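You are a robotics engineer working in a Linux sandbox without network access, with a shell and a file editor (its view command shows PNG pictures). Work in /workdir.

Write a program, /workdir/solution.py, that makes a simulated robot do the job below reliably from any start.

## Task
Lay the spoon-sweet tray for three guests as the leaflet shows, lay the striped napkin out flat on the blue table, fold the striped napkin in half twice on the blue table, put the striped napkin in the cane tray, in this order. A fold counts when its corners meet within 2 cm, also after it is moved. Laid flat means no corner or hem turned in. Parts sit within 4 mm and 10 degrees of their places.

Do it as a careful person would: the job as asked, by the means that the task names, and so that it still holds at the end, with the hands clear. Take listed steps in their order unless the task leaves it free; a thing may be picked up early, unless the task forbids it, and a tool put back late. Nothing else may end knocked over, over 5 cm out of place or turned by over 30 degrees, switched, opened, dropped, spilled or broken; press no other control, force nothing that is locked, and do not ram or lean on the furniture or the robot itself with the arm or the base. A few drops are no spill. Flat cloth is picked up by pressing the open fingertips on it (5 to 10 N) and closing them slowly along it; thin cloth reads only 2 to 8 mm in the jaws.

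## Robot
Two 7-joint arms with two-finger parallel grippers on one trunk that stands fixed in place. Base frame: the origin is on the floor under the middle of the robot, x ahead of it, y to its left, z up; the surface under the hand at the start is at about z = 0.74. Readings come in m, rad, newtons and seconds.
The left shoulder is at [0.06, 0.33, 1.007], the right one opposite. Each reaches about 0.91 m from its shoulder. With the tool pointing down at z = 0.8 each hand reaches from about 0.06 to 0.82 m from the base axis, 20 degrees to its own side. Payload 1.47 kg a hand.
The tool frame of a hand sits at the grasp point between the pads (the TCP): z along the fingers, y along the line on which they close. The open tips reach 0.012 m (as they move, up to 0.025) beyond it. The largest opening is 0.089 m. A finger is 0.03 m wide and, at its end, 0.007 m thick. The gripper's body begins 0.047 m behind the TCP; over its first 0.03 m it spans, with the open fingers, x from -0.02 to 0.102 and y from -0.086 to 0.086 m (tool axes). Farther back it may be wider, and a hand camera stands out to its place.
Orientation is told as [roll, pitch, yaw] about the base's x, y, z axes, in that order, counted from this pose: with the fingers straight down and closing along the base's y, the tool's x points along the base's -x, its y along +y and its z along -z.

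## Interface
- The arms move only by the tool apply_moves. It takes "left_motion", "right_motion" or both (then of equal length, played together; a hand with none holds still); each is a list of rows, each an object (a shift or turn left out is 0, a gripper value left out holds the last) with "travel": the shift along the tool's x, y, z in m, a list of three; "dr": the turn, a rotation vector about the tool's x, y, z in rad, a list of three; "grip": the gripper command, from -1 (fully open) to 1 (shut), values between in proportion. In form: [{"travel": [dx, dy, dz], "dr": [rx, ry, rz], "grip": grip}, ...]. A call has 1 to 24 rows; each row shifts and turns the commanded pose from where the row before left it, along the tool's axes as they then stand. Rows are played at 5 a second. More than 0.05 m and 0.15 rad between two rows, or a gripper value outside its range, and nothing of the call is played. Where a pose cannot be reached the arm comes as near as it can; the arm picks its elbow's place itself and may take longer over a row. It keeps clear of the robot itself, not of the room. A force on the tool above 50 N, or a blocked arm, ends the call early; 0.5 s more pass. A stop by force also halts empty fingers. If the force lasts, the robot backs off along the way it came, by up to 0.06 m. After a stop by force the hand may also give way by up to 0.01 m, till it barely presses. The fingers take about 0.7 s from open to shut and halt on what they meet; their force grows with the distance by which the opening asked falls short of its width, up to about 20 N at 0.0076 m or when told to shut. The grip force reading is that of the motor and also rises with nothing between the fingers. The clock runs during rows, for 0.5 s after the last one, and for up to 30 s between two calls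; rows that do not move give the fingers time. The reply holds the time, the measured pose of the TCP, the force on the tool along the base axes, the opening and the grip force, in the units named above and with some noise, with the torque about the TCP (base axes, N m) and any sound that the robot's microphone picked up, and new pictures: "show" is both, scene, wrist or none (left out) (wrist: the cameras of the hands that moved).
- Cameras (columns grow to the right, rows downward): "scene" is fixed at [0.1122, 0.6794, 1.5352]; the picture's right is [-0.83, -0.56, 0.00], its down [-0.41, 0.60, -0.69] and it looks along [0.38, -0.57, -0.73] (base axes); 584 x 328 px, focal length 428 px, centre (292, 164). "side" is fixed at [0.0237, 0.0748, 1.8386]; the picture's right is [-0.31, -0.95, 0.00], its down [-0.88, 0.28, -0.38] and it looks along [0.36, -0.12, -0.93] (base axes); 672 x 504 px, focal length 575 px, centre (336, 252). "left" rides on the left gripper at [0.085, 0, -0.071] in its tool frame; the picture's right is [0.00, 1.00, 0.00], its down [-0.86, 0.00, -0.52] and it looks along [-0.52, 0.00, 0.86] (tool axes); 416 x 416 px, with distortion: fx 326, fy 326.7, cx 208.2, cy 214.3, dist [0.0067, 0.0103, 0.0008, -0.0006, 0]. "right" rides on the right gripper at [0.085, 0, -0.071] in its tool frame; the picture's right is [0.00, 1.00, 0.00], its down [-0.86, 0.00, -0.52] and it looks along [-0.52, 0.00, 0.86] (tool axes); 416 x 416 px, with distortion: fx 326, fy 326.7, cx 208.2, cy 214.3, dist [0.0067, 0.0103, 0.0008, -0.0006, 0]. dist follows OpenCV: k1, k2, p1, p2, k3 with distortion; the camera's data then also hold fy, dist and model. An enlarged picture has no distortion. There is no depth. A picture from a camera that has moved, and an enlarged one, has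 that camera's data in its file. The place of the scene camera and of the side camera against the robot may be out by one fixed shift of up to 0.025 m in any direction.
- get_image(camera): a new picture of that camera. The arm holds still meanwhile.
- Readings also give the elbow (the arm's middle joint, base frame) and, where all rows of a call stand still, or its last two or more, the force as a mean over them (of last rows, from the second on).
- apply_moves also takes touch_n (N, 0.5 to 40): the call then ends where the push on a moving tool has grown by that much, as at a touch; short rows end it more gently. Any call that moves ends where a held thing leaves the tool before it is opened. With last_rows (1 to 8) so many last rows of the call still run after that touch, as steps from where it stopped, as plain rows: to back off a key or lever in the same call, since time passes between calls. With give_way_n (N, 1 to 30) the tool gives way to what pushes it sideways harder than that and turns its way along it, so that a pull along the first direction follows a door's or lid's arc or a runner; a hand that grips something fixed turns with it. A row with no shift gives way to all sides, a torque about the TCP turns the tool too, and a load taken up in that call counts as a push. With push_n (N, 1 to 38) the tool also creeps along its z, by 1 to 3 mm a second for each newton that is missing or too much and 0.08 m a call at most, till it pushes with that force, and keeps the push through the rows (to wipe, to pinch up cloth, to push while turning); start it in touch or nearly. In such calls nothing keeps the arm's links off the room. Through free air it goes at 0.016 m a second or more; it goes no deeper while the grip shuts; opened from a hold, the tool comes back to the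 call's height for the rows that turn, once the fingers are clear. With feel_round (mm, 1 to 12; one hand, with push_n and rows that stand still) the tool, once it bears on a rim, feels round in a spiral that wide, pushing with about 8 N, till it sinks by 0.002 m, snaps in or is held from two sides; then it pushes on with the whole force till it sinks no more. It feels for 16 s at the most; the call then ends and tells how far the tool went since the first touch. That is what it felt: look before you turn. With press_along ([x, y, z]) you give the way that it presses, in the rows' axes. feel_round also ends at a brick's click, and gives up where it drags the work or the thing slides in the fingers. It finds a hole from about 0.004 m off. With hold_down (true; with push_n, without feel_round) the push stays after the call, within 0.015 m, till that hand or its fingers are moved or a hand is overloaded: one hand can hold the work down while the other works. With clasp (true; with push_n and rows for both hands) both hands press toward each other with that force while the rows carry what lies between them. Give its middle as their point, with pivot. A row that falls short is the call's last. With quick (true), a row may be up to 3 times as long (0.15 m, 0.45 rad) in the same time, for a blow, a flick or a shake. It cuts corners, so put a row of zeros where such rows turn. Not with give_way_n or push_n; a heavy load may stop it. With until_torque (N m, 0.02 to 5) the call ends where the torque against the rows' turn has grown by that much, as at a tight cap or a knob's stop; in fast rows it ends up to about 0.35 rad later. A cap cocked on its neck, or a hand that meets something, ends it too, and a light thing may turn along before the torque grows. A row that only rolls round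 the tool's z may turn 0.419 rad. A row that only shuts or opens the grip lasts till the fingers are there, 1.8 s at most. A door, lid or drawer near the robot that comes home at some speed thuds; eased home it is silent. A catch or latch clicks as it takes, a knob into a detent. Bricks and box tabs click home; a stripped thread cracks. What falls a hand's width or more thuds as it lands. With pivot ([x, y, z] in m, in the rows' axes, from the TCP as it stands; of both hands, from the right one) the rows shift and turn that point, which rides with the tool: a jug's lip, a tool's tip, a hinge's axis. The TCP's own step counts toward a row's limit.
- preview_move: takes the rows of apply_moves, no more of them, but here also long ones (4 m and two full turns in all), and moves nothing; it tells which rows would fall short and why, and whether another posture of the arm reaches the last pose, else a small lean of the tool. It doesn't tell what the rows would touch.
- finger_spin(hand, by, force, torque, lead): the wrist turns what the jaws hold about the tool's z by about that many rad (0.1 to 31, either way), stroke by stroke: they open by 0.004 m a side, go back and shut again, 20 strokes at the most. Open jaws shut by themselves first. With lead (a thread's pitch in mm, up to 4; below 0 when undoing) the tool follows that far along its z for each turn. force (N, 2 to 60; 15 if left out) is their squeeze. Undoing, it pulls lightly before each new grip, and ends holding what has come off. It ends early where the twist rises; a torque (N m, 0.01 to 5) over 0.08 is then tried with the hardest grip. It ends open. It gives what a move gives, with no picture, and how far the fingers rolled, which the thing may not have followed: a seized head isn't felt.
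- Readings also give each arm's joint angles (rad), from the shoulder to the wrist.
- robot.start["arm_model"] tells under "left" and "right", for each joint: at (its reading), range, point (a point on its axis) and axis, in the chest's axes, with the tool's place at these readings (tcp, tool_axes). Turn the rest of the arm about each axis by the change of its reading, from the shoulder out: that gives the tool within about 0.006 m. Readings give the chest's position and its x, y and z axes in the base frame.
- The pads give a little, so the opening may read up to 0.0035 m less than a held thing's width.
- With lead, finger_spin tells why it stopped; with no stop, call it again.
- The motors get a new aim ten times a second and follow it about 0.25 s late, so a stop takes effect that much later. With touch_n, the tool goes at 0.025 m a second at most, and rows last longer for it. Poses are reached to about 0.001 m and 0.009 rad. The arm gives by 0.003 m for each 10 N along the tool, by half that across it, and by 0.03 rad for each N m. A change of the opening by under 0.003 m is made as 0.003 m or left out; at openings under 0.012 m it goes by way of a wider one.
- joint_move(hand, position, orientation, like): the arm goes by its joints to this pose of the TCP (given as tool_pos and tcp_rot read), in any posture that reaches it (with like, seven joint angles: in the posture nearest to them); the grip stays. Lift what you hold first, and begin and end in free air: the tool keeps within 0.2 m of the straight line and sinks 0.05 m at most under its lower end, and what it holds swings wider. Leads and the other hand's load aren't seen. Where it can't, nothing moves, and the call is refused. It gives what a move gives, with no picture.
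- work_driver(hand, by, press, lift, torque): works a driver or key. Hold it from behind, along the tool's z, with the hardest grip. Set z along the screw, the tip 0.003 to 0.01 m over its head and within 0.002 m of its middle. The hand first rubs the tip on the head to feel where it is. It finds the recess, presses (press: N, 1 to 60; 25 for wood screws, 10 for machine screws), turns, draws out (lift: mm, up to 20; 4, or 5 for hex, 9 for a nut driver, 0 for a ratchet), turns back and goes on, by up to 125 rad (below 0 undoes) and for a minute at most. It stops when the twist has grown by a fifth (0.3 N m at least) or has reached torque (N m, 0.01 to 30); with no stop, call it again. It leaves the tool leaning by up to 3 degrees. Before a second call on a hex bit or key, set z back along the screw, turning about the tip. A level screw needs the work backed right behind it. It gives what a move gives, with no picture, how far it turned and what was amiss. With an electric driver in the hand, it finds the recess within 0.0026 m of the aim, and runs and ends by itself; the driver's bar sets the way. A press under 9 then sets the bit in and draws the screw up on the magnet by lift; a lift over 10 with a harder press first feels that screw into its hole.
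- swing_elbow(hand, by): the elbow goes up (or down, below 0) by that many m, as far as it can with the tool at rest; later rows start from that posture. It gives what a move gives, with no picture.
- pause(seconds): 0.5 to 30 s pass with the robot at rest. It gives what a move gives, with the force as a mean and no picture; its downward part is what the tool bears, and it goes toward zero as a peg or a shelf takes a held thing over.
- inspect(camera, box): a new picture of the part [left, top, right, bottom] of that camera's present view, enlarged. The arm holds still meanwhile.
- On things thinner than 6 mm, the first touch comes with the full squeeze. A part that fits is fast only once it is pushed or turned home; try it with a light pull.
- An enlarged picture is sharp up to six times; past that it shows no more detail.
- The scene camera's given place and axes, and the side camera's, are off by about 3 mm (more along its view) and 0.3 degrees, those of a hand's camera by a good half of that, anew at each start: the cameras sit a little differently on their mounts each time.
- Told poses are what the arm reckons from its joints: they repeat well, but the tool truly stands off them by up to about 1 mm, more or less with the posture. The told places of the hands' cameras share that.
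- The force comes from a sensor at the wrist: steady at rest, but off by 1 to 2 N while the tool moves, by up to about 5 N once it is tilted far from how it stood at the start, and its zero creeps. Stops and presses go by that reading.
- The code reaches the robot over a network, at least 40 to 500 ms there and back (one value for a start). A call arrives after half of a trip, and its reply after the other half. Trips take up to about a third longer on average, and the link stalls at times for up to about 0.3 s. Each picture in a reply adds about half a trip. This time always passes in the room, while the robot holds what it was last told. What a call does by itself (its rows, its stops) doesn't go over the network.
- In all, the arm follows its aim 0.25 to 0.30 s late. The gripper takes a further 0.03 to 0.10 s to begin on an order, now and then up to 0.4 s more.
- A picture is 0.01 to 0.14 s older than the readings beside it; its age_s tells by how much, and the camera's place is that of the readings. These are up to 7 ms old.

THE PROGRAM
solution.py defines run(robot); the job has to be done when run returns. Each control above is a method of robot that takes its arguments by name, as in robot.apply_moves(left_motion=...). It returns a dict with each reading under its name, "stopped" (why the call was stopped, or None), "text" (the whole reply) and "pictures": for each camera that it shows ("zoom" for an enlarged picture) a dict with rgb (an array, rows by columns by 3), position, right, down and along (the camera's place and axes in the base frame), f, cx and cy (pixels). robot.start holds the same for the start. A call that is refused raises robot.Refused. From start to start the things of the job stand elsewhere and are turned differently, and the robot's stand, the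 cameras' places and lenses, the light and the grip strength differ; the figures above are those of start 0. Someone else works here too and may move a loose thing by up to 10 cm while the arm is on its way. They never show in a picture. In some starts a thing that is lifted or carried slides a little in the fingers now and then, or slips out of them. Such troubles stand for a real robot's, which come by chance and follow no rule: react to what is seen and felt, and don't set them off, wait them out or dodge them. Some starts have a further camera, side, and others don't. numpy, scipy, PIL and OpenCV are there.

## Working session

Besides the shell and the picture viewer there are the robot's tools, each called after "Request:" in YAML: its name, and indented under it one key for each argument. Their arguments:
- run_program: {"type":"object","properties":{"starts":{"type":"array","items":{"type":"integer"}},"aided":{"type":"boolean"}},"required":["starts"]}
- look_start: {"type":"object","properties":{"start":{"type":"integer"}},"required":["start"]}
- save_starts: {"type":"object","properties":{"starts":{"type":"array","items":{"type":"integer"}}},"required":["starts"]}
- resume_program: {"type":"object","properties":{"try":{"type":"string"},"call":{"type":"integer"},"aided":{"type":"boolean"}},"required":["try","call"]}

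Start 0 reads:
time_s: 0.0
left_tool_pos: [0.3636, 0.1449, 1.0812]
left_tcp_rot: [0.0, 0.0, 0.0]
left_ft_force: [0.0, 0.0, 0.0]
left_ft_torque: [0.0, 0.0, 0.0]
left_width: 0.0887
left_grip_force: 0.1
left_joint angles: [0.934, -0.438, -0.302, 2.115, -0.127, 1.449, -2.466]
left_elbow: [0.0251, 0.4031, 1.2938]
right_tool_pos: [0.4181, -0.1993, 1.0206]
right_tcp_rot: [0.0, 0.0, 0.0]
right_ft_force: [0.0, 0.0, 0.0]
right_ft_torque: [0.0, 0.0, 0.0]
right_width: 0.0887
right_grip_force: 0.1
right_joint angles: [1.398, -0.546, -0.852, 2.197, -0.414, 1.344, -2.419]
right_elbow: [0.0781, -0.458, 1.2748]
chest position: [-0.0001, 0.0003, 1.0069]
chest axes: [[1.0, 0.0004, 0.0], [-0.0004, 1.0, 0.0], [0.0, 0.0, 1.0]]
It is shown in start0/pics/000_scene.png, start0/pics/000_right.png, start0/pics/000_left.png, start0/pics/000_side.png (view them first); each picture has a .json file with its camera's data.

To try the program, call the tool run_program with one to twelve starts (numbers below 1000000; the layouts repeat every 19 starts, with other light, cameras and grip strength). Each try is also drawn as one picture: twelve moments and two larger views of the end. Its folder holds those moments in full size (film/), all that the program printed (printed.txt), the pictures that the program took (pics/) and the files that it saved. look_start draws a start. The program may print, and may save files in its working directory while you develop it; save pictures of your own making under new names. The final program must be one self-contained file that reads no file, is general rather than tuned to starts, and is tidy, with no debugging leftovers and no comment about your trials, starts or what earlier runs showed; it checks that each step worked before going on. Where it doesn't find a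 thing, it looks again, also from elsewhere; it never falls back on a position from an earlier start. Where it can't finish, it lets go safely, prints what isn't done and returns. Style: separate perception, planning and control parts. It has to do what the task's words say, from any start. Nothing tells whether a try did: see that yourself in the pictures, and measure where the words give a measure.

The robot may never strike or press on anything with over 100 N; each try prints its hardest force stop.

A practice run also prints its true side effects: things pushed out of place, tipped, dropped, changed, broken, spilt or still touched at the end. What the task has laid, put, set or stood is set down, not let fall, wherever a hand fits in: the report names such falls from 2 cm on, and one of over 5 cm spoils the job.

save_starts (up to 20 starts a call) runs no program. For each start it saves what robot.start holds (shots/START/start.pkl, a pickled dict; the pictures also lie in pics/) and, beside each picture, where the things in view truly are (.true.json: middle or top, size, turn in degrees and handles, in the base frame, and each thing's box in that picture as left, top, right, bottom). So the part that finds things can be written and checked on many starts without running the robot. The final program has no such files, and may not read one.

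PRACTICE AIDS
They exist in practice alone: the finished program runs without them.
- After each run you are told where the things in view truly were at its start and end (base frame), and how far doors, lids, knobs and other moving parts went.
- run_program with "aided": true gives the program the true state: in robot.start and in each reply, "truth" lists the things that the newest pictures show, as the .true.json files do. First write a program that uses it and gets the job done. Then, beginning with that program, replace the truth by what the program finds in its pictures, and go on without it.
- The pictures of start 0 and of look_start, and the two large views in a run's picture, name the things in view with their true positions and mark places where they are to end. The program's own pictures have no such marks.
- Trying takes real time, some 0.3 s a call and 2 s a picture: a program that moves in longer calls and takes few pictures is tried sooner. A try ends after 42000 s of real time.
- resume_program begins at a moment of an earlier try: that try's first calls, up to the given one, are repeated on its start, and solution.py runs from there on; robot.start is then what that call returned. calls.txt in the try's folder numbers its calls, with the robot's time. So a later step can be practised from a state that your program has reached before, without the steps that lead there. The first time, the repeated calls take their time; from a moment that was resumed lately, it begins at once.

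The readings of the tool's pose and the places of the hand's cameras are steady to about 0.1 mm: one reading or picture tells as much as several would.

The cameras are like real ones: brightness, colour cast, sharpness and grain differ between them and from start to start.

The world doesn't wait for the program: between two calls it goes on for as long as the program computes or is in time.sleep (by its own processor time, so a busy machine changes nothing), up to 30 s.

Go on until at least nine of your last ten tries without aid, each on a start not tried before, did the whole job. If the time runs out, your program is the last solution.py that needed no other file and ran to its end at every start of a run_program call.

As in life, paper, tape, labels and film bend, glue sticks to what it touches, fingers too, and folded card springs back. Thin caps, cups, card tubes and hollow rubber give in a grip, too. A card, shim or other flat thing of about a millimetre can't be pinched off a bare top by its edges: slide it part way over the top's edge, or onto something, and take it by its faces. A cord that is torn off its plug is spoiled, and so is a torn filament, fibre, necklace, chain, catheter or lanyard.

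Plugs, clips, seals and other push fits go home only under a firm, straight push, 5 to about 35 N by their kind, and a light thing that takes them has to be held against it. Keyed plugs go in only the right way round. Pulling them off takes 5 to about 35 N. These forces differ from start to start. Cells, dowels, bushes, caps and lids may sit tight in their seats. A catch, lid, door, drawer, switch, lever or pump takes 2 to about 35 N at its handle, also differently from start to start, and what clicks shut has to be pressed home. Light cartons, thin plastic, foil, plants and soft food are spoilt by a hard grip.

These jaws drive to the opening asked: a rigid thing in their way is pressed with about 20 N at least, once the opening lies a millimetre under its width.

```bash
cd /workdir; ls -laR . | head -60; for f in start0/pics/*.json; do echo $f; cat $f; echo; done; nproc; free -g; python3 -V
```

```text
.:
total 16
drwxr-xr-x  4 agent agent 4096 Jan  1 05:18 .
drwxr-xr-x 22 root  root  4096 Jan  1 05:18 ..
drwxr-xr-x  2 agent agent 4096 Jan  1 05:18 pics
drwxr-xr-x  3 agent agent 4096 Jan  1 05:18 start0

./pics:
total 8
drwxr-xr-x 2 agent agent 4096 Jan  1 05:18 .
drwxr-xr-x 4 agent agent 4096 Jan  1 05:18 ..

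./start0:
total 12
drwxr-xr-x 3 agent agent 4096 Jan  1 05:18 .
drwxr-xr-x 4 agent agent 4096 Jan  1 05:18 ..
drwxr-xr-x 2 agent agent 4096 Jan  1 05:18 pics

./start0/pics:
total 1356
drwxr-xr-x 2 agent agent   4096 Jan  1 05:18 .
drwxr-xr-x 3 agent agent   4096 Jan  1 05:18 ..
-rw-r--r-- 1 agent agent    267 Jan  1  1970 000_left.json
-rw-r--r-- 1 agent agent 225168 Jan  1  1970 000_left.png
-rw-r--r-- 1 agent agent    274 Jan  1  1970 000_right.json
-rw-r--r-- 1 agent agent 236032 Jan  1  1970 000_right.png
-rw-r--r-- 1 agent agent    199 Jan  1  1970 000_scene.json
-rw-r--r-- 1 agent agent 331689 Jan  1  1970 000_scene.png
-rw-r--r-- 1 agent agent    198 Jan  1  1970 000_side.json
-rw-r--r-- 1 agent agent 568451 Jan  1  1970 000_side.png
start0/pics/000_left.json
{"position": [0.28, 0.1452, 1.1519], "right": [0.0004, 1.0, 0.0006], "down": [0.856, -0.0006, 0.517], "along": [0.517, 0.0004, -0.856], "f": 326.0, "cx": 208.2, "cy": 214.3, "fy": 326.7, "dist": [0.0067, 0.0103, 0.0008, -0.0006, 0], "model": "radial", "age_s": 0.027}
start0/pics/000_right.json
{"position": [0.3324, -0.1998, 1.0908], "right": [-0.0001, 1.0, -0.0006], "down": [0.8554, 0.0003, 0.518], "along": [0.518, -0.0005, -0.8554], "f": 326.0, "cx": 208.2, "cy": 214.3, "fy": 326.7, "dist": [0.0067, 0.0103, 0.0008, -0.0006, 0], "model": "radial", "age_s": 0.022}
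start0/pics/000_scene.json
{"position": [0.1122, 0.6794, 1.5352], "right": [-0.8298, -0.5581, 0.0], "down": [-0.4061, 0.6039, -0.6859], "along": [0.3828, -0.5691, -0.7277], "f": 428.3, "cx": 292.0, "cy": 164.0, "age_s": 0.026}
start0/pics/000_side.json
{"position": [0.0237, 0.0748, 1.8386], "right": [-0.3065, -0.9519, 0.0], "down": [-0.8807, 0.2836, -0.3793], "along": [0.3611, -0.1163, -0.9253], "f": 574.6, "cx": 336.0, "cy": 252.0, "age_s": 0.05}
2
               total        used        free      shared  buff/cache   available
Mem:               3           0           3           0           0           3
Swap:              0           0           0
Python 3.13.15
```

View /workdir/start0/pics/000_scene.png

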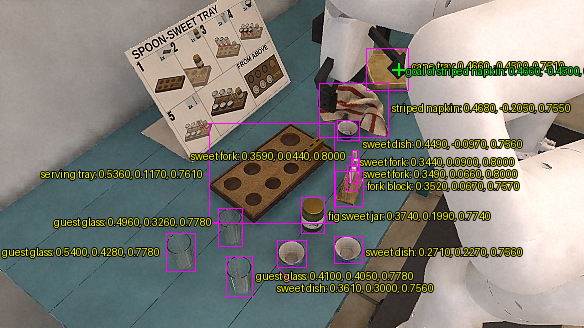

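View /workdir/start0/pics/000_side.png

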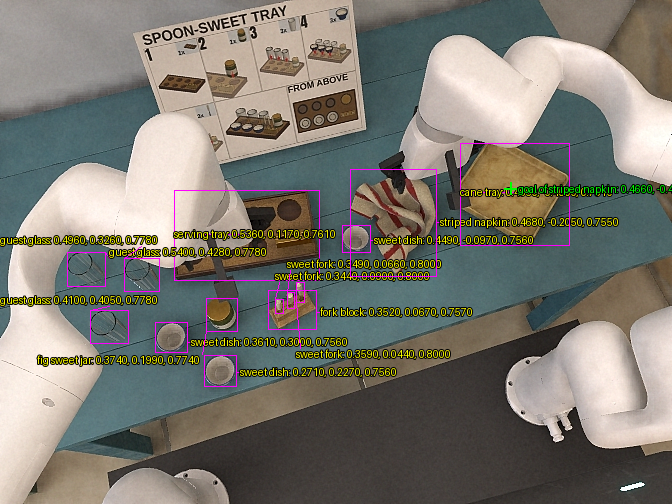

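View /workdir/start0/pics/000_left.png

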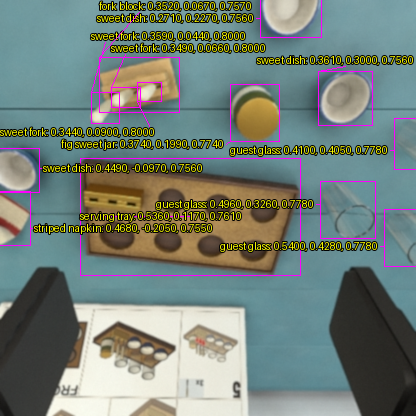

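View /workdir/start0/pics/000_right.png

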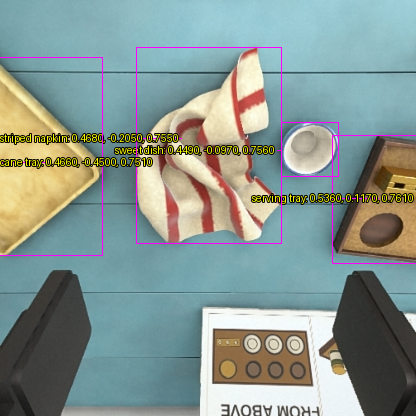

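Request:
save_starts:
  starts: [0,1,2,3,4,5,6,7,8,9,10,11,12,13,14,15,16,17,18]

```text
shots/0: start.pkl, pics/000_scene.true.json, pics/000_right.true.json, pics/000_left.true.json, pics/000_side.true.json
shots/1: start.pkl, pics/000_scene.true.json, pics/000_right.true.json, pics/000_left.true.json, pics/000_side.true.json
shots/2: start.pkl, pics/000_scene.true.json, pics/000_right.true.json, pics/000_left.true.json, pics/000_side.true.json
shots/3: start.pkl, pics/000_scene.true.json, pics/000_right.true.json, pics/000_left.true.json, pics/000_side.true.json
shots/4: start.pkl, pics/000_scene.true.json, pics/000_right.true.json, pics/000_left.true.json, pics/000_side.true.json
shots/5: start.pkl, pics/000_scene.true.json, pics/000_right.true.json, pics/000_left.true.json, pics/000_side.true.json
shots/6: start.pkl, pics/000_scene.true.json, pics/000_right.true.json, pics/000_left.true.json, pics/000_side.true.json
shots/7: start.pkl, pics/000_scene.true.json, pics/000_right.true.json, pics/000_left.true.json, pics/000_side.true.json
shots/8: start.pkl, pics/000_scene.true.json, pics/000_right.true.json, pics/000_left.true.json, pics/000_side.true.json
shots/9: start.pkl, pics/000_scene.true.json, pics/000_right.true.json, pics/000_left.true.json, pics/000_side.true.json
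shots/10: start.pkl, pics/000_scene.true.json, pics/000_right.true.json, pics/000_left.true.json, pics/000_side.true.json
shots/11: start.pkl, pics/000_scene.true.json, pics/000_right.true.json, pics/000_left.true.json, pics/000_side.true.json
shots/12: start.pkl, pics/000_scene.true.json, pics/000_right.true.json, pics/000_left.true.json, pics/000_side.true.json
shots/13: start.pkl, pics/000_scene.true.json, pics/000_right.true.json, pics/000_left.true.json, pics/000_side.true.json
shots/14: start.pkl, pics/000_scene.true.json, pics/000_right.true.json, pics/000_left.true.json, pics/000_side.true.json
shots/15: start.pkl, pics/000_scene.true.json, pics/000_right.true.json, pics/000_left.true.json, pics/000_side.true.json
shots/16: start.pkl, pics/000_scene.true.json, pics/000_right.true.json, pics/000_left.true.json, pics/000_side.true.json
shots/17: start.pkl, pics/000_scene.true.json, pics/000_right.true.json, pics/000_left.true.json, pics/000_side.true.json
shots/18: start.pkl, pics/000_scene.true.json, pics/000_right.true.json, pics/000_left.true.json, pics/000_side.true.json
```

```bash
cd /workdir; ls shots/0 shots/0/pics shots/1/pics; cat shots/0/pics/000_side.true.json; echo; python3 -c "
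import pickle
s=pickle.load(open('shots/0/start.pkl','rb'))
for k,v in s.items():
    if k!='pictures': print(k,':',v)
for k,v in s['pictures'].items(): print(k,{a:(b if a!='rgb' else b.shape) for a,b in v.items()})
"; pip list 2>/dev/null
```

```text
shots/0:
pics
start.pkl

shots/0/pics:
000_left.json
000_left.png
000_left.true.json
000_right.json
000_right.png
000_right.true.json
000_scene.json
000_scene.png
000_scene.true.json
000_side.json
000_side.png
000_side.true.json

shots/1/pics:
000_left.json
000_left.png
000_left.true.json
000_right.json
000_right.png
000_right.true.json
000_scene.json
000_scene.png
000_scene.true.json
000_side.json
000_side.png
000_side.true.json
{"time_s": 0.0, "things": [{"name": "serving tray", "centre": [0.536, 0.117, 0.761], "size": [0.29, 0.15, 0.042], "yaw": -98.0, "tilt": 0, "foot_top_z": [0.74, 0.782], "box": [174, 190, 319, 280]}, {"name": "guest glass", "centre": [0.41, 0.405, 0.778], "size": [0.048, 0.046, 0.075], "yaw": 129.0, "tilt": 0, "foot_top_z": [0.74, 0.815], "box": [90, 310, 128, 343]}, {"name": "sweet dish", "centre": [0.271, 0.227, 0.756], "size": [0.058, 0.058, 0.032], "yaw": 111.0, "tilt": 0, "foot_top_z": [0.74, 0.772], "box": [204, 355, 236, 386]}, {"name": "sweet fork", "centre": [0.344, 0.09, 0.8], "size": [0.011, 0.011, 0.104], "yaw": -78.0, "tilt": 3, "foot_top_z": [0.748, 0.852], "box": [275, 299, 283, 313]}, {"name": "guest glass", "centre": [0.54, 0.428, 0.778], "size": [0.048, 0.046, 0.075], "yaw": 31.0, "tilt": 0, "foot_top_z": [0.74, 0.815], "box": [67, 252, 105, 286]}, {"name": "sweet dish", "centre": [0.361, 0.3, 0.756], "size": [0.058, 0.058, 0.032], "yaw": -75.0, "tilt": 0, "foot_top_z": [0.74, 0.772], "box": [155, 322, 187, 352]}, {"name": "sweet fork", "centre": [0.349, 0.066, 0.8], "size": [0.011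, 0.011, 0.104], "yaw": -78.0, "tilt": 3, "foot_top_z": [0.748, 0.852], "box": [287, 292, 294, 308]}, {"name": "guest glass", "centre": [0.496, 0.326, 0.778], "size": [0.048, 0.046, 0.075], "yaw": 56.0, "tilt": 0, "foot_top_z": [0.74, 0.815], "box": [124, 258, 159, 291]}, {"name": "sweet dish", "centre": [0.449, -0.097, 0.756], "size": [0.058, 0.058, 0.032], "yaw": -111.0, "tilt": 0, "foot_top_z": [0.74, 0.772], "box": [342, 225, 370, 252]}, {"name": "sweet fork", "centre": [0.359, 0.044, 0.8], "size": [0.011, 0.011, 0.104], "yaw": -78.0, "tilt": 3, "foot_top_z": [0.748, 0.852], "box": [296, 282, 304, 302]}, {"name": "fig sweet jar", "centre": [0.374, 0.199, 0.774], "size": [0.049, 0.049, 0.068], "yaw": 131.0, "tilt": 0, "foot_top_z": [0.74, 0.808], "box": [206, 298, 237, 331]}, {"name": "striped napkin", "centre": [0.468, -0.205, 0.755], "corners": [[0.357, -0.154, 0.741], [0.453, -0.274, 0.755], [0.577, -0.256, 0.75], [0.526, -0.111, 0.742]], "top_z": 0.784, "own_corners": [[0.357, -0.154, 0.741], [0.399, -0.19, 0.741], [0.548, -0.212, 0.741], [0.526, -0.111, 0.742]], "lies_open": 0.32, "box": [350, 169, 436, 276]}, {"name": "blue table", "top": [0.605, -0.05, 0.74], "size": [1.38, 0.73], "yaw": 90.0}, {"name": "cane tray", "top": [0.466, -0.45, 0.745], "size": [0.178, 0.178], "yaw": 128.0}, {"name": "fork block", "centre": [0.352, 0.067, 0.757], "size": [0.084, 0.044, 0.034], "yaw": -78.0, "tilt": 0, "foot_top_z": [0.74, 0.774], "box": [268, 290, 316, 329]}, {"name": "cane tray", "centre": [0.466, -0.45, 0.751], "size": [0.19, 0.19, 0.022], "yaw": -52.0, "tilt": 0, "foot_top_z": [0.74, 0.762], "box": [460, 143, 569, 245]}]}
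stopped : None
text : time_s: 0.0
left_tool_pos: [0.3636, 0.1449, 1.0812]
left_tcp_rot: [0.0, 0.0, 0.0]
left_ft_force: [0.0, 0.0, 0.0]
left_ft_torque: [0.0, 0.0, 0.0]
left_width: 0.0887
left_grip_force: 0.1
left_joint angles: [0.934, -0.438, -0.302, 2.115, -0.127, 1.449, -2.466]
left_elbow: [0.0251, 0.4031, 1.2938]
right_tool_pos: [0.4181, -0.1993, 1.0206]
right_tcp_rot: [0.0, 0.0, 0.0]
right_ft_force: [0.0, 0.0, 0.0]
right_ft_torque: [0.0, 0.0, 0.0]
right_width: 0.0887
right_grip_force: 0.1
right_joint angles: [1.398, -0.546, -0.852, 2.197, -0.414, 1.344, -2.419]
right_elbow: [0.0781, -0.458, 1.2748]
chest position: [-0.0001, 0.0003, 1.0069]
chest axes: [[1.0, 0.0004, 0.0], [-0.0004, 1.0, 0.0], [0.0, 0.0, 1.0]]
time_s : 0.0
left_tool_pos : [0.3636, 0.1449, 1.0812]
left_tcp_rot : [0.0, 0.0, 0.0]
left_ft_force : [0.0, 0.0, 0.0]
left_ft_torque : [0.0, 0.0, 0.0]
left_width : 0.0887
left_grip_force : 0.1
left_joint angles : [0.934, -0.438, -0.302, 2.115, -0.127, 1.449, -2.466]
left_elbow : [0.0251, 0.4031, 1.2938]
right_tool_pos : [0.4181, -0.1993, 1.0206]
right_tcp_rot : [0.0, 0.0, 0.0]
right_ft_force : [0.0, 0.0, 0.0]
right_ft_torque : [0.0, 0.0, 0.0]
right_width : 0.0887
right_grip_force : 0.1
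right_joint angles : [1.398, -0.546, -0.852, 2.197, -0.414, 1.344, -2.419]
right_elbow : [0.0781, -0.458, 1.2748]
chest position : [-0.0001, 0.0003, 1.0069]
chest axes : [[1.0, 0.0004, 0.0], [-0.0004, 1.0, 0.0], [0.0, 0.0, 1.0]]
arm_model : {'left': {'at': [0.93427, -0.43825, -0.30212, 2.11499, -0.12776, 1.4488, -2.46632], 'range': [[-3.05433, 3.05433], [-2.02458, 2.05949], [-3.05433, 3.05433], [-0.05236, 3.15905], [-3.05433, 3.05433], [-1.65806, 3.10669], [-3.05433, 3.05433]], 'point': [[0.06, 0.33, 0.0], [0.06, 0.33, 0.0], [-0.0139, 0.43, 0.2653], [0.0256, 0.4028, 0.2866], [0.3046, 0.1922, 0.321], [0.3046, 0.1922, 0.321], [0.3639, 0.1448, 0.224]], 'axis': [[0.0, 0.0, -1.0], [0.8042, 0.5944, 0.0], [0.2522, -0.3413, -0.9055], [0.6076, 0.7842, -0.1263], [-0.7749, 0.6201, 0.1222], [0.6248, 0.7808, 0.0001], [0.0003, -0.0004, 1.0]], 'slides': [False, False, False, False, False, False, False], 'tcp': [0.3638, 0.1448, 0.0742], 'tool_axes': [[-1.0, -0.0004, 0.0003], [-0.0004, 1.0, 0.0004], [-0.0003, 0.0004, -1.0]]}, 'right': {'at': [1.39888, -0.54594, -0.85259, 2.19807, -0.41364, 1.34373, -2.41903], 'range': [[-3.05433, 3.05433], [-2.02458, 2.05949], [-3.05433, 3.05433], [-0.05236, 3.15905], [-3.05433, 3.05433], [-1.65806, 3.10669], [-3.05433, 3.05433]], 'point': [[0.06, -0.33, 0.0], [0.06, -0.33, 0.0], [0.034, -0.4799, 0.2504], [0.078, -0.4575, 0.2684], [0.3608, -0.2495, 0.2604], [0.3608, -0.2495, 0.2604], [0.4178, -0.1993, 0.1634]], 'axis': [[0.0, 0.0, 1.0], [-0.9852, 0.1711, 0.0], [-0.0888, -0.5115, 0.8547], [-0.5382, 0.7467, 0.3909], [0.7307, 0.6446, -0.2251], [-0.6617, 0.7498, -0.0009], [0.0005, -0.0007, -1.0]], 'slides': [False, False, False, False, False, False, False], 'tcp': [0.4179, -0.1994, 0.0136], 'tool_axes': [[-1.0, -0.0004, -0.0005], [-0.0004, 1.0, -0.0007], [0.0005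, -0.0007, -1.0]]}}
scene {'position': array([0.1122, 0.6794, 1.5352]), 'right': array([-0.8298, -0.5581,  0.    ]), 'down': array([-0.4061,  0.6039, -0.6859]), 'along': array([ 0.3828, -0.5691, -0.7277]), 'f': 428.3, 'cx': 292.0, 'cy': 164.0, 'age_s': 0.026, 'rgb': (328, 584, 3)}
right {'position': array([ 0.3324, -0.1998,  1.0908]), 'right': array([-1.e-04,  1.e+00, -6.e-04]), 'down': array([8.554e-01, 3.000e-04, 5.180e-01]), 'along': array([ 5.180e-01, -5.000e-04, -8.554e-01]), 'f': 326.0, 'cx': 208.2, 'cy': 214.3, 'fy': 326.7, 'dist': array([ 0.0067,  0.0103,  0.0008, -0.0006,  0.    ]), 'model': 'radial', 'age_s': 0.022, 'rgb': (416, 416, 3)}
left {'position': array([0.28  , 0.1452, 1.1519]), 'right': array([4.e-04, 1.e+00, 6.e-04]), 'down': array([ 8.56e-01, -6.00e-04,  5.17e-01]), 'along': array([ 5.17e-01,  4.00e-04, -8.56e-01]), 'f': 326.0, 'cx': 208.2, 'cy': 214.3, 'fy': 326.7, 'dist': array([ 0.0067,  0.0103,  0.0008, -0.0006,  0.    ]), 'model': 'radial', 'age_s': 0.027, 'rgb': (416, 416, 3)}
side {'position': array([0.0237, 0.0748, 1.8386]), 'right': array([-0.3065, -0.9519,  0.    ]), 'down': array([-0.8807,  0.2836, -0.3793]), 'along': array([ 0.3611, -0.1163, -0.9253]), 'f': 574.6, 'cx': 336.0, 'cy': 252.0, 'age_s': 0.05, 'rgb': (504, 672, 3)}
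```

```bash
cd /workdir; python3 -c "
import json,glob,pickle
for s in range(19):
    th={}
    print('--- start',s)
    seen=[]
    for c in ['side','scene','left','right']:
        try: d=json.load(open(f'shots/{s}/pics/000_{c}.true.json'))
        except: continue
        for t in d['things']:
            k=(t['name'],tuple(t.get('centre',t.get('top'))))
            if k in [x[0] for x in seen]: continue
            seen.append((k,t))
    st=pickle.load(open(f'shots/{s}/start.pkl','rb'))
    print(st['left_tool_pos'],st['right_tool_pos'],st['chest position'],st['pictures']['scene']['position'],st['pictures']['side']['position'])
    for k,t in sorted(seen,key=lambda x:x[0]):
        if t['name']=='sweet fork' and s>2: continue
        print('  ',t['name'],t.get('centre',t.get('top')),t.get('size'),t.get('yaw'),t.get('lies_open',''),t.get('top_z',''))
"; python3 -c "import numpy,scipy,cv2,PIL;print(numpy.__version__,scipy.__version__,cv2.__version__,PIL.__version__)"; python3 -c "import torch" ; python3 -c "import sklearn"; python3 -c "import matplotlib"; which gcc g++ cc
```

```text
--- start 0
[0.3636, 0.1449, 1.0812] [0.4181, -0.1993, 1.0206] [-0.0001, 0.0003, 1.0069] [0.1122 0.6794 1.5352] [0.0237 0.0748 1.8386]
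   blue table [0.605, -0.05, 0.74] [1.38, 0.73] 90.0  
   cane tray [0.466, -0.45, 0.745] [0.178, 0.178] 128.0  
   cane tray [0.466, -0.45, 0.751] [0.19, 0.19, 0.022] -52.0  
   fig sweet jar [0.374, 0.199, 0.774] [0.049, 0.049, 0.068] 131.0  
   fork block [0.352, 0.067, 0.757] [0.084, 0.044, 0.034] -78.0  
   guest glass [0.41, 0.405, 0.778] [0.048, 0.046, 0.075] 129.0  
   guest glass [0.496, 0.326, 0.778] [0.048, 0.046, 0.075] 56.0  
   guest glass [0.54, 0.428, 0.778] [0.048, 0.046, 0.075] 31.0  
   serving tray [0.536, 0.117, 0.761] [0.29, 0.15, 0.042] -98.0  
   striped napkin [0.468, -0.205, 0.755] None None 0.32 0.784
   sweet dish [0.271, 0.227, 0.756] [0.058, 0.058, 0.032] 111.0  
   sweet dish [0.361, 0.3, 0.756] [0.058, 0.058, 0.032] -75.0  
   sweet dish [0.449, -0.097, 0.756] [0.058, 0.058, 0.032] -111.0  
   sweet fork [0.344, 0.09, 0.8] [0.011, 0.011, 0.104] -78.0  
   sweet fork [0.349, 0.066, 0.8] [0.011, 0.011, 0.104] -78.0  
   sweet fork [0.359, 0.044, 0.8] [0.011, 0.011, 0.104] -78.0  
--- start 1
[0.4561, 0.277, 1.0358] [0.4304, -0.1702, 1.0467] [-0.0, 0.0001, 1.0072] [-0.0602 -0.5953  2.0222] [0.0875 0.3629 2.1984]
   blue table [0.705, 0.05, 0.74] [1.38, 0.73] 90.0  
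   cane tray [0.606, -0.383, 0.745] [0.178, 0.178] 85.0  
   cane tray [0.606, -0.383, 0.751] [0.19, 0.19, 0.022] -95.0  
   fig sweet jar [0.42, -0.049, 0.774] [0.049, 0.049, 0.068] -66.0  
   fork block [0.372, 0.123, 0.757] [0.084, 0.044, 0.034] -94.0  
   guest glass [0.408, 0.442, 0.778] [0.048, 0.046, 0.075] 123.0  
   guest glass [0.553, 0.379, 0.778] [0.048, 0.046, 0.075] 1.0  
   guest glass [0.655, 0.409, 0.778] [0.048, 0.046, 0.075] 173.0  
   serving tray [0.639, 0.168, 0.761] [0.29, 0.15, 0.042] -98.0  
   striped napkin [0.553, -0.135, 0.755] None None 0.31 0.784
   sweet dish [0.44, 0.342, 0.756] [0.058, 0.058, 0.032] 71.0  
   sweet dish [0.465, 0.143, 0.756] [0.058, 0.058, 0.032] -66.0  
   sweet dish [0.732, 0.514, 0.756] [0.058, 0.058, 0.032] -83.0  
   sweet fork [0.369, 0.124, 0.8] [0.011, 0.011, 0.104] -94.0  
   sweet fork [0.371, 0.148, 0.8] [0.011, 0.011, 0.104] -94.0  
   sweet fork [0.373, 0.099, 0.8] [0.011, 0.011, 0.104] -94.0  
--- start 2
[0.4334, 0.3576, 1.0142] [0.4453, -0.126, 1.0296] [0.0001, -0.0001, 1.007] [ 0.8371 -0.4603  1.7477] [ 0.2324 -0.2743  1.8946]
   blue table [0.655, 0.05, 0.74] [1.38, 0.73] 90.0  
   cane tray [0.504, -0.424, 0.745] [0.178, 0.178] 107.0  
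   cane tray [0.504, -0.424, 0.751] [0.19, 0.19, 0.022] -73.0  
   fig sweet jar [0.669, 0.389, 0.774] [0.049, 0.049, 0.068] -111.0  
   fork block [0.381, 0.128, 0.757] [0.084, 0.044, 0.034] -87.0  
   guest glass [0.343, 0.307, 0.778] [0.048, 0.046, 0.075] -174.0  
   guest glass [0.507, 0.425, 0.778] [0.048, 0.046, 0.075] -89.0  
   guest glass [0.56, 0.351, 0.778] [0.048, 0.046, 0.075] -61.0  
   serving tray [0.552, 0.145, 0.761] [0.29, 0.15, 0.042] -79.0  
   striped napkin [0.59, -0.136, 0.754] None None 0.31 0.784
   sweet dish [0.36, 0.407, 0.756] [0.058, 0.058, 0.032] 65.0  
   sweet dish [0.394, -0.044, 0.756] [0.058, 0.058, 0.032] 73.0  
   sweet dish [0.425, 0.537, 0.756] [0.058, 0.058, 0.032] 131.0  
   sweet fork [0.377, 0.152, 0.8] [0.011, 0.011, 0.104] -87.0  
   sweet fork [0.378, 0.128, 0.8] [0.011, 0.011, 0.104] -87.0  
   sweet fork [0.385, 0.105, 0.8] [0.011, 0.011, 0.104] -87.0  
--- start 3
[0.3628, 0.2884, 1.086] [0.3857, -0.068, 1.0837] [0.0, -0.0, 1.0071] [ 0.2157 -0.7691  1.5582] [ 0.4881 -0.1402  1.9694]
   blue table [0.655, 0.05, 0.74] [1.38, 0.73] 90.0  
   cane tray [0.518, -0.403, 0.745] [0.178, 0.178] 58.0  
   fig sweet jar [0.541, 0.13, 0.774] [0.049, 0.049, 0.068] 20.0  
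   fork block [0.358, 0.141, 0.757] [0.084, 0.044, 0.034] -87.0  
   guest glass [0.466, 0.592, 0.778] [0.048, 0.046, 0.075] 16.0  
   guest glass [0.472, 0.483, 0.778] [0.048, 0.046, 0.075] -132.0  
   guest glass [0.61, 0.615, 0.778] [0.048, 0.046, 0.075] 96.0  
   serving tray [0.547, 0.307, 0.761] [0.29, 0.15, 0.042] 179.0  
   striped napkin [0.555, -0.143, 0.757] None None 0.31 0.786
   sweet dish [0.344, 0.267, 0.756] [0.058, 0.058, 0.032] 86.0  
   sweet dish [0.35, 0.436, 0.756] [0.058, 0.058, 0.032] -75.0  
   sweet dish [0.442, 0.066, 0.756] [0.058, 0.058, 0.032] 164.0  
--- start 4
[0.4469, 0.2564, 1.0742] [0.3757, -0.1119, 1.0675] [0.0, -0.0001, 1.0069] [ 0.2311 -0.8905  1.4894] [0.245  0.1277 1.9562]
   blue table [0.705, 0.0, 0.74] [1.38, 0.73] 90.0  
   cane tray [0.579, -0.453, 0.745] [0.178, 0.178] 126.0  
   fig sweet jar [0.443, 0.466, 0.774] [0.049, 0.049, 0.068] 85.0  
   fork block [0.371, 0.07, 0.757] [0.084, 0.044, 0.034] -90.0  
   guest glass [0.579, 0.387, 0.778] [0.048, 0.046, 0.075] 10.0  
   guest glass [0.589, 0.51, 0.778] [0.048, 0.046, 0.075] -46.0  
   guest glass [0.738, 0.478, 0.778] [0.048, 0.046, 0.075] 169.0  
   serving tray [0.659, 0.162, 0.761] [0.29, 0.15, 0.042] -85.0  
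   striped napkin [0.571, -0.184, 0.756] None None 0.3 0.782
   sweet dish [0.434, -0.114, 0.756] [0.058, 0.058, 0.032] -166.0  
   sweet dish [0.456, 0.215, 0.756] [0.058, 0.058, 0.032] 45.0  
   sweet dish [0.524, 0.105, 0.756] [0.058, 0.058, 0.032] -177.0  
--- start 5
[0.3955, 0.2405, 1.0519] [0.4525, -0.0971, 1.0145] [-0.0001, 0.0, 1.0068] [0.4874 1.3294 2.1476] [-0.0021  0.1715  1.8779]
   blue table [0.555, 0.05, 0.74] [1.38, 0.73] 90.0  
   cane tray [0.367, -0.377, 0.745] [0.178, 0.178] 111.0  
   cane tray [0.367, -0.377, 0.751] [0.19, 0.19, 0.022] -69.0  
   fig sweet jar [0.368, 0.093, 0.774] [0.049, 0.049, 0.068] 10.0  
   fork block [0.234, 0.073, 0.757] [0.084, 0.044, 0.034] -84.0  
   guest glass [0.446, 0.391, 0.778] [0.048, 0.046, 0.075] -71.0  
   guest glass [0.548, 0.362, 0.778] [0.048, 0.046, 0.075] 13.0  
   guest glass [0.665, 0.523, 0.778] [0.048, 0.046, 0.075] -148.0  
   serving tray [0.5, 0.161, 0.761] [0.29, 0.15, 0.042] -88.0  
   striped napkin [0.443, -0.072, 0.755] None None 0.31 0.783
   sweet dish [0.247, 0.571, 0.756] [0.058, 0.058, 0.032] -149.0  
   sweet dish [0.266, 0.238, 0.756] [0.058, 0.058, 0.032] 27.0  
   sweet dish [0.356, 0.393, 0.756] [0.058, 0.058, 0.032] -42.0  
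--- start 6
[0.4555, 0.2683, 1.0528] [0.4261, -0.1798, 1.0777] [0.0001, -0.0, 1.0071] [0.5144 1.1614 1.7164] [ 0.7467 -0.1116  1.9534]
   blue table [0.705, 0.0, 0.74] [1.38, 0.73] 90.0  
   cane tray [0.61, -0.466, 0.745] [0.178, 0.178] 111.0  
   fig sweet jar [0.358, -0.063, 0.774] [0.049, 0.049, 0.068] -71.0  
   fork block [0.401, 0.143, 0.757] [0.084, 0.044, 0.034] -74.0  
   guest glass [0.51, 0.386, 0.778] [0.048, 0.046, 0.075] 24.0  
   guest glass [0.674, 0.534, 0.778] [0.048, 0.046, 0.075] 107.0  
   guest glass [0.688, 0.409, 0.778] [0.048, 0.046, 0.075] 110.0  
   serving tray [0.587, 0.133, 0.761] [0.29, 0.15, 0.042] 97.0  
   striped napkin [0.524, -0.186, 0.754] None None 0.31 0.782
   sweet dish [0.405, 0.371, 0.756] [0.058, 0.058, 0.032] 119.0  
   sweet dish [0.481, 0.522, 0.756] [0.058, 0.058, 0.032] 177.0  
   sweet dish [0.587, 0.474, 0.756] [0.058, 0.058, 0.032] -128.0  
--- start 7
[0.4228, 0.1881, 1.0276] [0.433, -0.1635, 1.0146] [0.0, -0.0001, 1.0071] [0.157  0.7554 1.5271] [0.1452 0.2184 2.2346]
   blue table [0.705, 0.0, 0.74] [1.38, 0.73] 90.0  
   cane tray [0.516, -0.434, 0.745] [0.178, 0.178] 68.0  
   cane tray [0.516, -0.434, 0.751] [0.19, 0.19, 0.022] -112.0  
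   fig sweet jar [0.395, -0.078, 0.774] [0.049, 0.049, 0.068] 94.0  
   fork block [0.385, 0.05, 0.757] [0.084, 0.044, 0.034] -92.0  
   guest glass [0.513, 0.368, 0.778] [0.048, 0.046, 0.075] 163.0  
   guest glass [0.629, 0.423, 0.778] [0.048, 0.046, 0.075] 74.0  
   guest glass [0.709, 0.383, 0.778] [0.048, 0.046, 0.075] 109.0  
   serving tray [0.59, 0.126, 0.761] [0.29, 0.15, 0.042] -176.0  
   striped napkin [0.574, -0.196, 0.755] None None 0.31 0.781
   sweet dish [0.377, 0.187, 0.756] [0.058, 0.058, 0.032] -134.0  
   sweet dish [0.415, 0.507, 0.756] [0.058, 0.058, 0.032] -98.0  
   sweet dish [0.421, 0.289, 0.756] [0.058, 0.058, 0.032] -155.0  
--- start 8
[0.3745, 0.2716, 1.0773] [0.4604, -0.049, 0.9952] [-0.0, -0.0, 1.0069] [0.0331 1.2183 2.1474] [ 0.2837 -0.1503  1.8558]
   blue table [0.705, 0.1, 0.74] [1.38, 0.73] 90.0  
   cane tray [0.46, -0.329, 0.745] [0.178, 0.178] 80.0  
   cane tray [0.46, -0.329, 0.751] [0.19, 0.19, 0.022] -100.0  
   fig sweet jar [0.729, 0.46, 0.774] [0.049, 0.049, 0.068] -23.0  
   fork block [0.388, 0.236, 0.757] [0.084, 0.044, 0.034] -105.0  
   guest glass [0.498, 0.275, 0.778] [0.048, 0.046, 0.075] -64.0  
   guest glass [0.53, 0.426, 0.778] [0.048, 0.046, 0.075] 120.0  
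   guest glass [0.624, 0.441, 0.778] [0.048, 0.046, 0.075] -11.0  
   serving tray [0.651, 0.208, 0.761] [0.29, 0.15, 0.042] 82.0  
   striped napkin [0.569, -0.094, 0.754] None None 0.32 0.782
   sweet dish [0.382, 0.398, 0.756] [0.058, 0.058, 0.032] -40.0  
   sweet dish [0.485, 0.098, 0.756] [0.058, 0.058, 0.032] -71.0  
   sweet dish [0.522, 0.55, 0.756] [0.058, 0.058, 0.032] -107.0  
--- start 9
[0.4251, 0.1834, 1.0041] [0.4391, -0.1462, 1.036] [0.0, -0.0, 1.007] [0.5833 0.8764 1.9653] [0.2131 0.9573 1.2255]
   blue table [0.555, 0.0, 0.74] [1.38, 0.73] 90.0  
   cane tray [0.455, -0.472, 0.745] [0.178, 0.178] 126.0  
   fig sweet jar [0.344, 0.361, 0.774] [0.049, 0.049, 0.068] -122.0  
   fork block [0.335, 0.007, 0.757] [0.084, 0.044, 0.034] -97.0  
   guest glass [0.293, 0.155, 0.778] [0.048, 0.046, 0.075] 68.0  
   guest glass [0.462, 0.503, 0.778] [0.048, 0.046, 0.075] -168.0  
   guest glass [0.613, 0.295, 0.778] [0.048, 0.046, 0.075] -95.0  
   leaflet [0.767, 0.158, 0.873] [0.42, 0.193, 0.265] -94.0  
   serving tray [0.475, 0.11, 0.761] [0.29, 0.15, 0.042] 83.0  
   striped napkin [0.466, -0.163, 0.755] None None 0.31 0.783
   sweet dish [0.257, 0.045, 0.756] [0.058, 0.058, 0.032] -92.0  
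   sweet dish [0.29, 0.471, 0.756] [0.058, 0.058, 0.032] 27.0  
   sweet dish [0.505, 0.406, 0.756] [0.058, 0.058, 0.032] -30.0  
--- start 10
[0.48, 0.2352, 1.0029] [0.433, -0.163, 0.9977] [-0.0001, -0.0001, 1.0069] [ 0.8075 -0.5375  1.6283] [0.0563 0.0664 2.2169]
   blue table [0.555, 0.0, 0.74] [1.38, 0.73] 90.0  
   cane tray [0.312, -0.42, 0.745] [0.178, 0.178] 85.0  
   fig sweet jar [0.339, -0.063, 0.774] [0.049, 0.049, 0.068] 80.0  
   fork block [0.334, 0.137, 0.757] [0.084, 0.044, 0.034] -77.0  
   guest glass [0.345, 0.267, 0.778] [0.048, 0.046, 0.075] -20.0  
   guest glass [0.366, 0.458, 0.778] [0.048, 0.046, 0.075] -129.0  
   guest glass [0.669, 0.42, 0.778] [0.048, 0.046, 0.075] 86.0  
   leaflet [0.756, 0.09, 0.873] [0.42, 0.193, 0.265] -87.0  
   serving tray [0.49, 0.172, 0.761] [0.29, 0.15, 0.042] 93.0  
   striped napkin [0.462, -0.177, 0.755] None None 0.32 0.784
   sweet dish [0.242, -0.049, 0.756] [0.058, 0.058, 0.032] 64.0  
   sweet dish [0.245, 0.258, 0.756] [0.058, 0.058, 0.032] 72.0  
   sweet dish [0.253, 0.487, 0.756] [0.058, 0.058, 0.032] -87.0  
--- start 11
[0.3883, 0.0534, 1.0907] [0.4002, -0.2315, 1.0725] [0.0001, 0.0001, 1.007] [0.2953 0.6595 1.4753] [ 0.4224 -0.0607  2.248 ]
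   blue table [0.555, -0.1, 0.74] [1.38, 0.73] 90.0  
   cane tray [0.342, -0.549, 0.745] [0.178, 0.178] 101.0  
   fig sweet jar [0.335, 0.07, 0.774] [0.049, 0.049, 0.068] -103.0  
   fork block [0.277, -0.039, 0.757] [0.084, 0.044, 0.034] -121.0  
   guest glass [0.336, 0.218, 0.778] [0.048, 0.046, 0.075] 171.0  
   guest glass [0.441, 0.291, 0.778] [0.048, 0.046, 0.075] -178.0  
   guest glass [0.612, 0.31, 0.778] [0.048, 0.046, 0.075] 138.0  
   leaflet [0.734, 0.01, 0.873] [0.42, 0.193, 0.265] -100.0  
   serving tray [0.482, 0.072, 0.761] [0.29, 0.15, 0.042] 94.0  
   striped napkin [0.431, -0.24, 0.755] None None 0.35 0.789
   sweet dish [0.2, 0.152, 0.756] [0.058, 0.058, 0.032] 153.0  
   sweet dish [0.223, 0.32, 0.756] [0.058, 0.058, 0.032] 101.0  
   sweet dish [0.249, -0.154, 0.756] [0.058, 0.058, 0.032] 73.0  
--- start 12
[0.4462, 0.388, 0.9924] [0.4569, -0.0742, 1.0096] [0.0001, -0.0001, 1.0072] [-0.0363 -0.5082  2.0348] [-0.0117  0.3164  2.1923]
   blue table [0.655, 0.1, 0.74] [1.38, 0.73] 90.0  
   cane tray [0.416, -0.315, 0.745] [0.178, 0.178] 100.0  
   cane tray [0.416, -0.315, 0.751] [0.19, 0.19, 0.022] -80.0  
   fig sweet jar [0.441, 0.144, 0.774] [0.049, 0.049, 0.068] -108.0  
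   fork block [0.331, 0.127, 0.757] [0.084, 0.044, 0.034] -97.0  
   guest glass [0.347, 0.513, 0.778] [0.048, 0.046, 0.075] -124.0  
   guest glass [0.449, 0.246, 0.778] [0.048, 0.046, 0.075] 61.0  
   guest glass [0.485, 0.5, 0.778] [0.048, 0.046, 0.075] 63.0  
   serving tray [0.576, 0.188, 0.761] [0.29, 0.15, 0.042] -91.0  
   striped napkin [0.508, -0.041, 0.756] None None 0.33 0.781
   sweet dish [0.355, 0.366, 0.756] [0.058, 0.058, 0.032] 163.0  
   sweet dish [0.445, 0.378, 0.756] [0.058, 0.058, 0.032] -93.0  
   sweet dish [0.655, 0.618, 0.756] [0.058, 0.058, 0.032] 164.0  
--- start 13
[0.4376, 0.151, 1.0359] [0.4279, -0.176, 1.0049] [-0.0002, 0.0001, 1.0069] [-0.1709  0.9763  2.3093] [0.7019 0.1266 2.2554]
   blue table [0.555, -0.05, 0.74] [1.38, 0.73] 90.0  
   cane tray [0.404, -0.491, 0.745] [0.178, 0.178] 56.0  
   fig sweet jar [0.387, 0.279, 0.774] [0.049, 0.049, 0.068] -122.0  
   fork block [0.246, -0.087, 0.757] [0.084, 0.044, 0.034] -67.0  
   guest glass [0.29, 0.212, 0.778] [0.048, 0.046, 0.075] -11.0  
   guest glass [0.473, 0.35, 0.778] [0.048, 0.046, 0.075] 53.0  
   guest glass [0.612, 0.421, 0.778] [0.048, 0.046, 0.075] -18.0  
   leaflet [0.751, 0.151, 0.873] [0.42, 0.193, 0.265] -88.0  
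   serving tray [0.46, 0.054, 0.761] [0.29, 0.15, 0.042] -85.0  
   striped napkin [0.386, -0.23, 0.754] None None 0.31 0.781
   sweet dish [0.299, 0.076, 0.756] [0.058, 0.058, 0.032] 1.0  
   sweet dish [0.356, 0.381, 0.756] [0.058, 0.058, 0.032] 0.0  
   sweet dish [0.515, 0.477, 0.756] [0.058, 0.058, 0.032] 86.0  
--- start 14
[0.2542, 0.68, 0.9866] [0.3885, -0.0488, 1.058] [-0.0, -0.0002, 1.0068] [0.6677 0.8394 1.5616] [0.1498 0.1715 1.8929]
   blue table [0.555, 0.1, 0.74] [1.38, 0.73] 90.0  
   cane tray [0.317, -0.27, 0.745] [0.178, 0.178] 84.0  
   cane tray [0.317, -0.27, 0.751] [0.19, 0.19, 0.022] -96.0  
   fig sweet jar [0.352, 0.046, 0.774] [0.049, 0.049, 0.068] 79.0  
   fork block [0.238, 0.148, 0.757] [0.084, 0.044, 0.034] -67.0  
   guest glass [0.334, 0.264, 0.778] [0.048, 0.046, 0.075] 159.0  
   guest glass [0.384, 0.421, 0.778] [0.048, 0.046, 0.075] -19.0  
   guest glass [0.479, 0.512, 0.778] [0.048, 0.046, 0.075] -142.0  
   serving tray [0.49, 0.22, 0.761] [0.29, 0.15, 0.042] -82.0  
   striped napkin [0.408, -0.04, 0.755] None None 0.33 0.785
   sweet dish [0.255, 0.276, 0.756] [0.058, 0.058, 0.032] -90.0  
   sweet dish [0.293, 0.362, 0.756] [0.058, 0.058, 0.032] 50.0  
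   sweet dish [0.371, 0.656, 0.756] [0.058, 0.058, 0.032] -76.0  
--- start 15
[0.4327, 0.1646, 1.0185] [0.4388, -0.1471, 0.9966] [0.0001, 0.0001, 1.007] [ 0.8782 -0.7834  1.9724] [ 0.3612 -0.097   1.8962]
   blue table [0.705, -0.05, 0.74] [1.38, 0.73] 90.0  
   cane tray [0.561, -0.462, 0.745] [0.178, 0.178] 94.0  
   cane tray [0.561, -0.462, 0.751] [0.19, 0.19, 0.022] -86.0  
   fig sweet jar [0.619, 0.304, 0.774] [0.049, 0.049, 0.068] 93.0  
   fork block [0.411, 0.016, 0.757] [0.084, 0.044, 0.034] -93.0  
   guest glass [0.484, 0.209, 0.778] [0.048, 0.046, 0.075] -150.0  
   guest glass [0.536, 0.435, 0.778] [0.048, 0.046, 0.075] 32.0  
   guest glass [0.807, 0.348, 0.778] [0.048, 0.046, 0.075] -80.0  
   serving tray [0.658, 0.056, 0.761] [0.29, 0.15, 0.042] -92.0  
   striped napkin [0.548, -0.224, 0.755] None None 0.31 0.782
   sweet dish [0.387, 0.223, 0.756] [0.058, 0.058, 0.032] 50.0  
   sweet dish [0.484, 0.045, 0.756] [0.058, 0.058, 0.032] 100.0  
   sweet dish [0.539, 0.336, 0.756] [0.058, 0.058, 0.032] 100.0  
--- start 16
[0.4083, 0.2187, 1.0454] [0.375, -0.1131, 1.0786] [-0.0001, 0.0001, 1.0068] [0.1565 0.9048 1.8268] [ 0.2382 -0.0871  1.8767]
   blue table [0.655, 0.05, 0.74] [1.38, 0.73] 90.0  
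   cane tray [0.509, -0.385, 0.745] [0.178, 0.178] 120.0  
   fig sweet jar [0.46, 0.071, 0.774] [0.049, 0.049, 0.068] 23.0  
   fork block [0.346, 0.033, 0.757] [0.084, 0.044, 0.034] -51.0  
   guest glass [0.452, 0.305, 0.778] [0.048, 0.046, 0.075] 138.0  
   guest glass [0.484, 0.424, 0.778] [0.048, 0.046, 0.075] -129.0  
   guest glass [0.692, 0.42, 0.778] [0.048, 0.046, 0.075] 90.0  
   serving tray [0.589, 0.185, 0.761] [0.29, 0.15, 0.042] -93.0  
   striped napkin [0.529, -0.149, 0.756] None None 0.31 0.786
   sweet dish [0.332, 0.333, 0.756] [0.058, 0.058, 0.032] -60.0  
   sweet dish [0.37, 0.182, 0.756] [0.058, 0.058, 0.032] -125.0  
   sweet dish [0.389, 0.423, 0.756] [0.058, 0.058, 0.032] 8.0  
--- start 17
[0.3935, 0.2436, 1.0606] [0.382, -0.0845, 1.084] [0.0, 0.0, 1.007] [ 0.7814 -0.4531  1.7426] [0.0433 0.9963 1.0797]
   blue table [0.555, 0.0, 0.74] [1.38, 0.73] 90.0  
   cane tray [0.396, -0.445, 0.745] [0.178, 0.178] 76.0  
   fig sweet jar [0.368, 0.13, 0.774] [0.049, 0.049, 0.068] 1.0  
   fork block [0.251, 0.036, 0.757] [0.084, 0.044, 0.034] -107.0  
   guest glass [0.383, 0.543, 0.778] [0.048, 0.046, 0.075] 5.0  
   guest glass [0.552, 0.442, 0.778] [0.048, 0.046, 0.075] 3.0  
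   guest glass [0.638, 0.519, 0.778] [0.048, 0.046, 0.075] -131.0  
   leaflet [0.745, 0.095, 0.873] [0.42, 0.193, 0.265] -90.0  
   serving tray [0.507, 0.156, 0.761] [0.29, 0.15, 0.042] -95.0  
   striped napkin [0.403, -0.171, 0.755] None None 0.31 0.783
   sweet dish [0.269, 0.227, 0.756] [0.058, 0.058, 0.032] 175.0  
   sweet dish [0.284, 0.322, 0.756] [0.058, 0.058, 0.032] -142.0  
   sweet dish [0.427, 0.437, 0.756] [0.058, 0.058, 0.032] -121.0  
--- start 18
[0.4121, 0.2103, 1.0888] [0.4243, -0.1857, 1.0649] [-0.0001, -0.0001, 1.0069] [-0.0021  1.0069  1.7954] [0.5864 0.0247 1.9978]
   blue table [0.655, -0.05, 0.74] [1.38, 0.73] 90.0  
   cane tray [0.582, -0.518, 0.745] [0.178, 0.178] 118.0  
   fig sweet jar [0.553, 0.373, 0.774] [0.049, 0.049, 0.068] 169.0  
   fork block [0.325, 0.049, 0.757] [0.084, 0.044, 0.034] -84.0  
   guest glass [0.56, 0.486, 0.778] [0.048, 0.046, 0.075] 107.0  
   guest glass [0.659, 0.363, 0.778] [0.048, 0.046, 0.075] 64.0  
   guest glass [0.68, 0.445, 0.778] [0.048, 0.046, 0.075] -64.0  
   serving tray [0.61, 0.044, 0.761] [0.29, 0.15, 0.042] -83.0  
   striped napkin [0.572, -0.213, 0.755] None None 0.3 0.781
   sweet dish [0.379, 0.39, 0.756] [0.058, 0.058, 0.032] -71.0  
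   sweet dish [0.408, 0.141, 0.756] [0.058, 0.058, 0.032] -152.0  
   sweet dish [0.45, 0.236, 0.756] [0.058, 0.058, 0.032] -89.0  
2.3.5 1.16.1 4.12.0 12.3.0Traceback (most recent call last):
  File "<string>", line 1, in <module>
    import torch
ModuleNotFoundError: No module named 'torch'
Traceback (most recent call last):
  File "<string>", line 1, in <module>
    import sklearn
ModuleNotFoundError: No module named 'sklearn'
Traceback (most recent call last):
  File "<string>", line 1, in <module>
    import matplotlib
ModuleNotFoundError: No module named 'matplotlib'
which: no gcc in (/usr/local/sbin:/usr/local/bin:/usr/sbin:/usr/bin:/sbin:/bin)
which: no g++ in (/usr/local/sbin:/usr/local/bin:/usr/sbin:/usr/bin:/sbin:/bin)
which: no cc in (/usr/local/sbin:/usr/local/bin:/usr/sbin:/usr/bin:/sbin:/bin)
```

```bash
cd /workdir; mkdir -p v; python3 -c "
from PIL import Image
for k in range(0,19,6):
    W=Image.new('RGB',(672*3,504*2))
    for i,s in enumerate(range(k,min(19,k+6))):
        W.paste(Image.open(f'shots/{s}/pics/000_side.png'),((i%3)*672,(i//3)*504))
    W.save(f'v/side_{k}.png')
"
```

```text
(no output)
```

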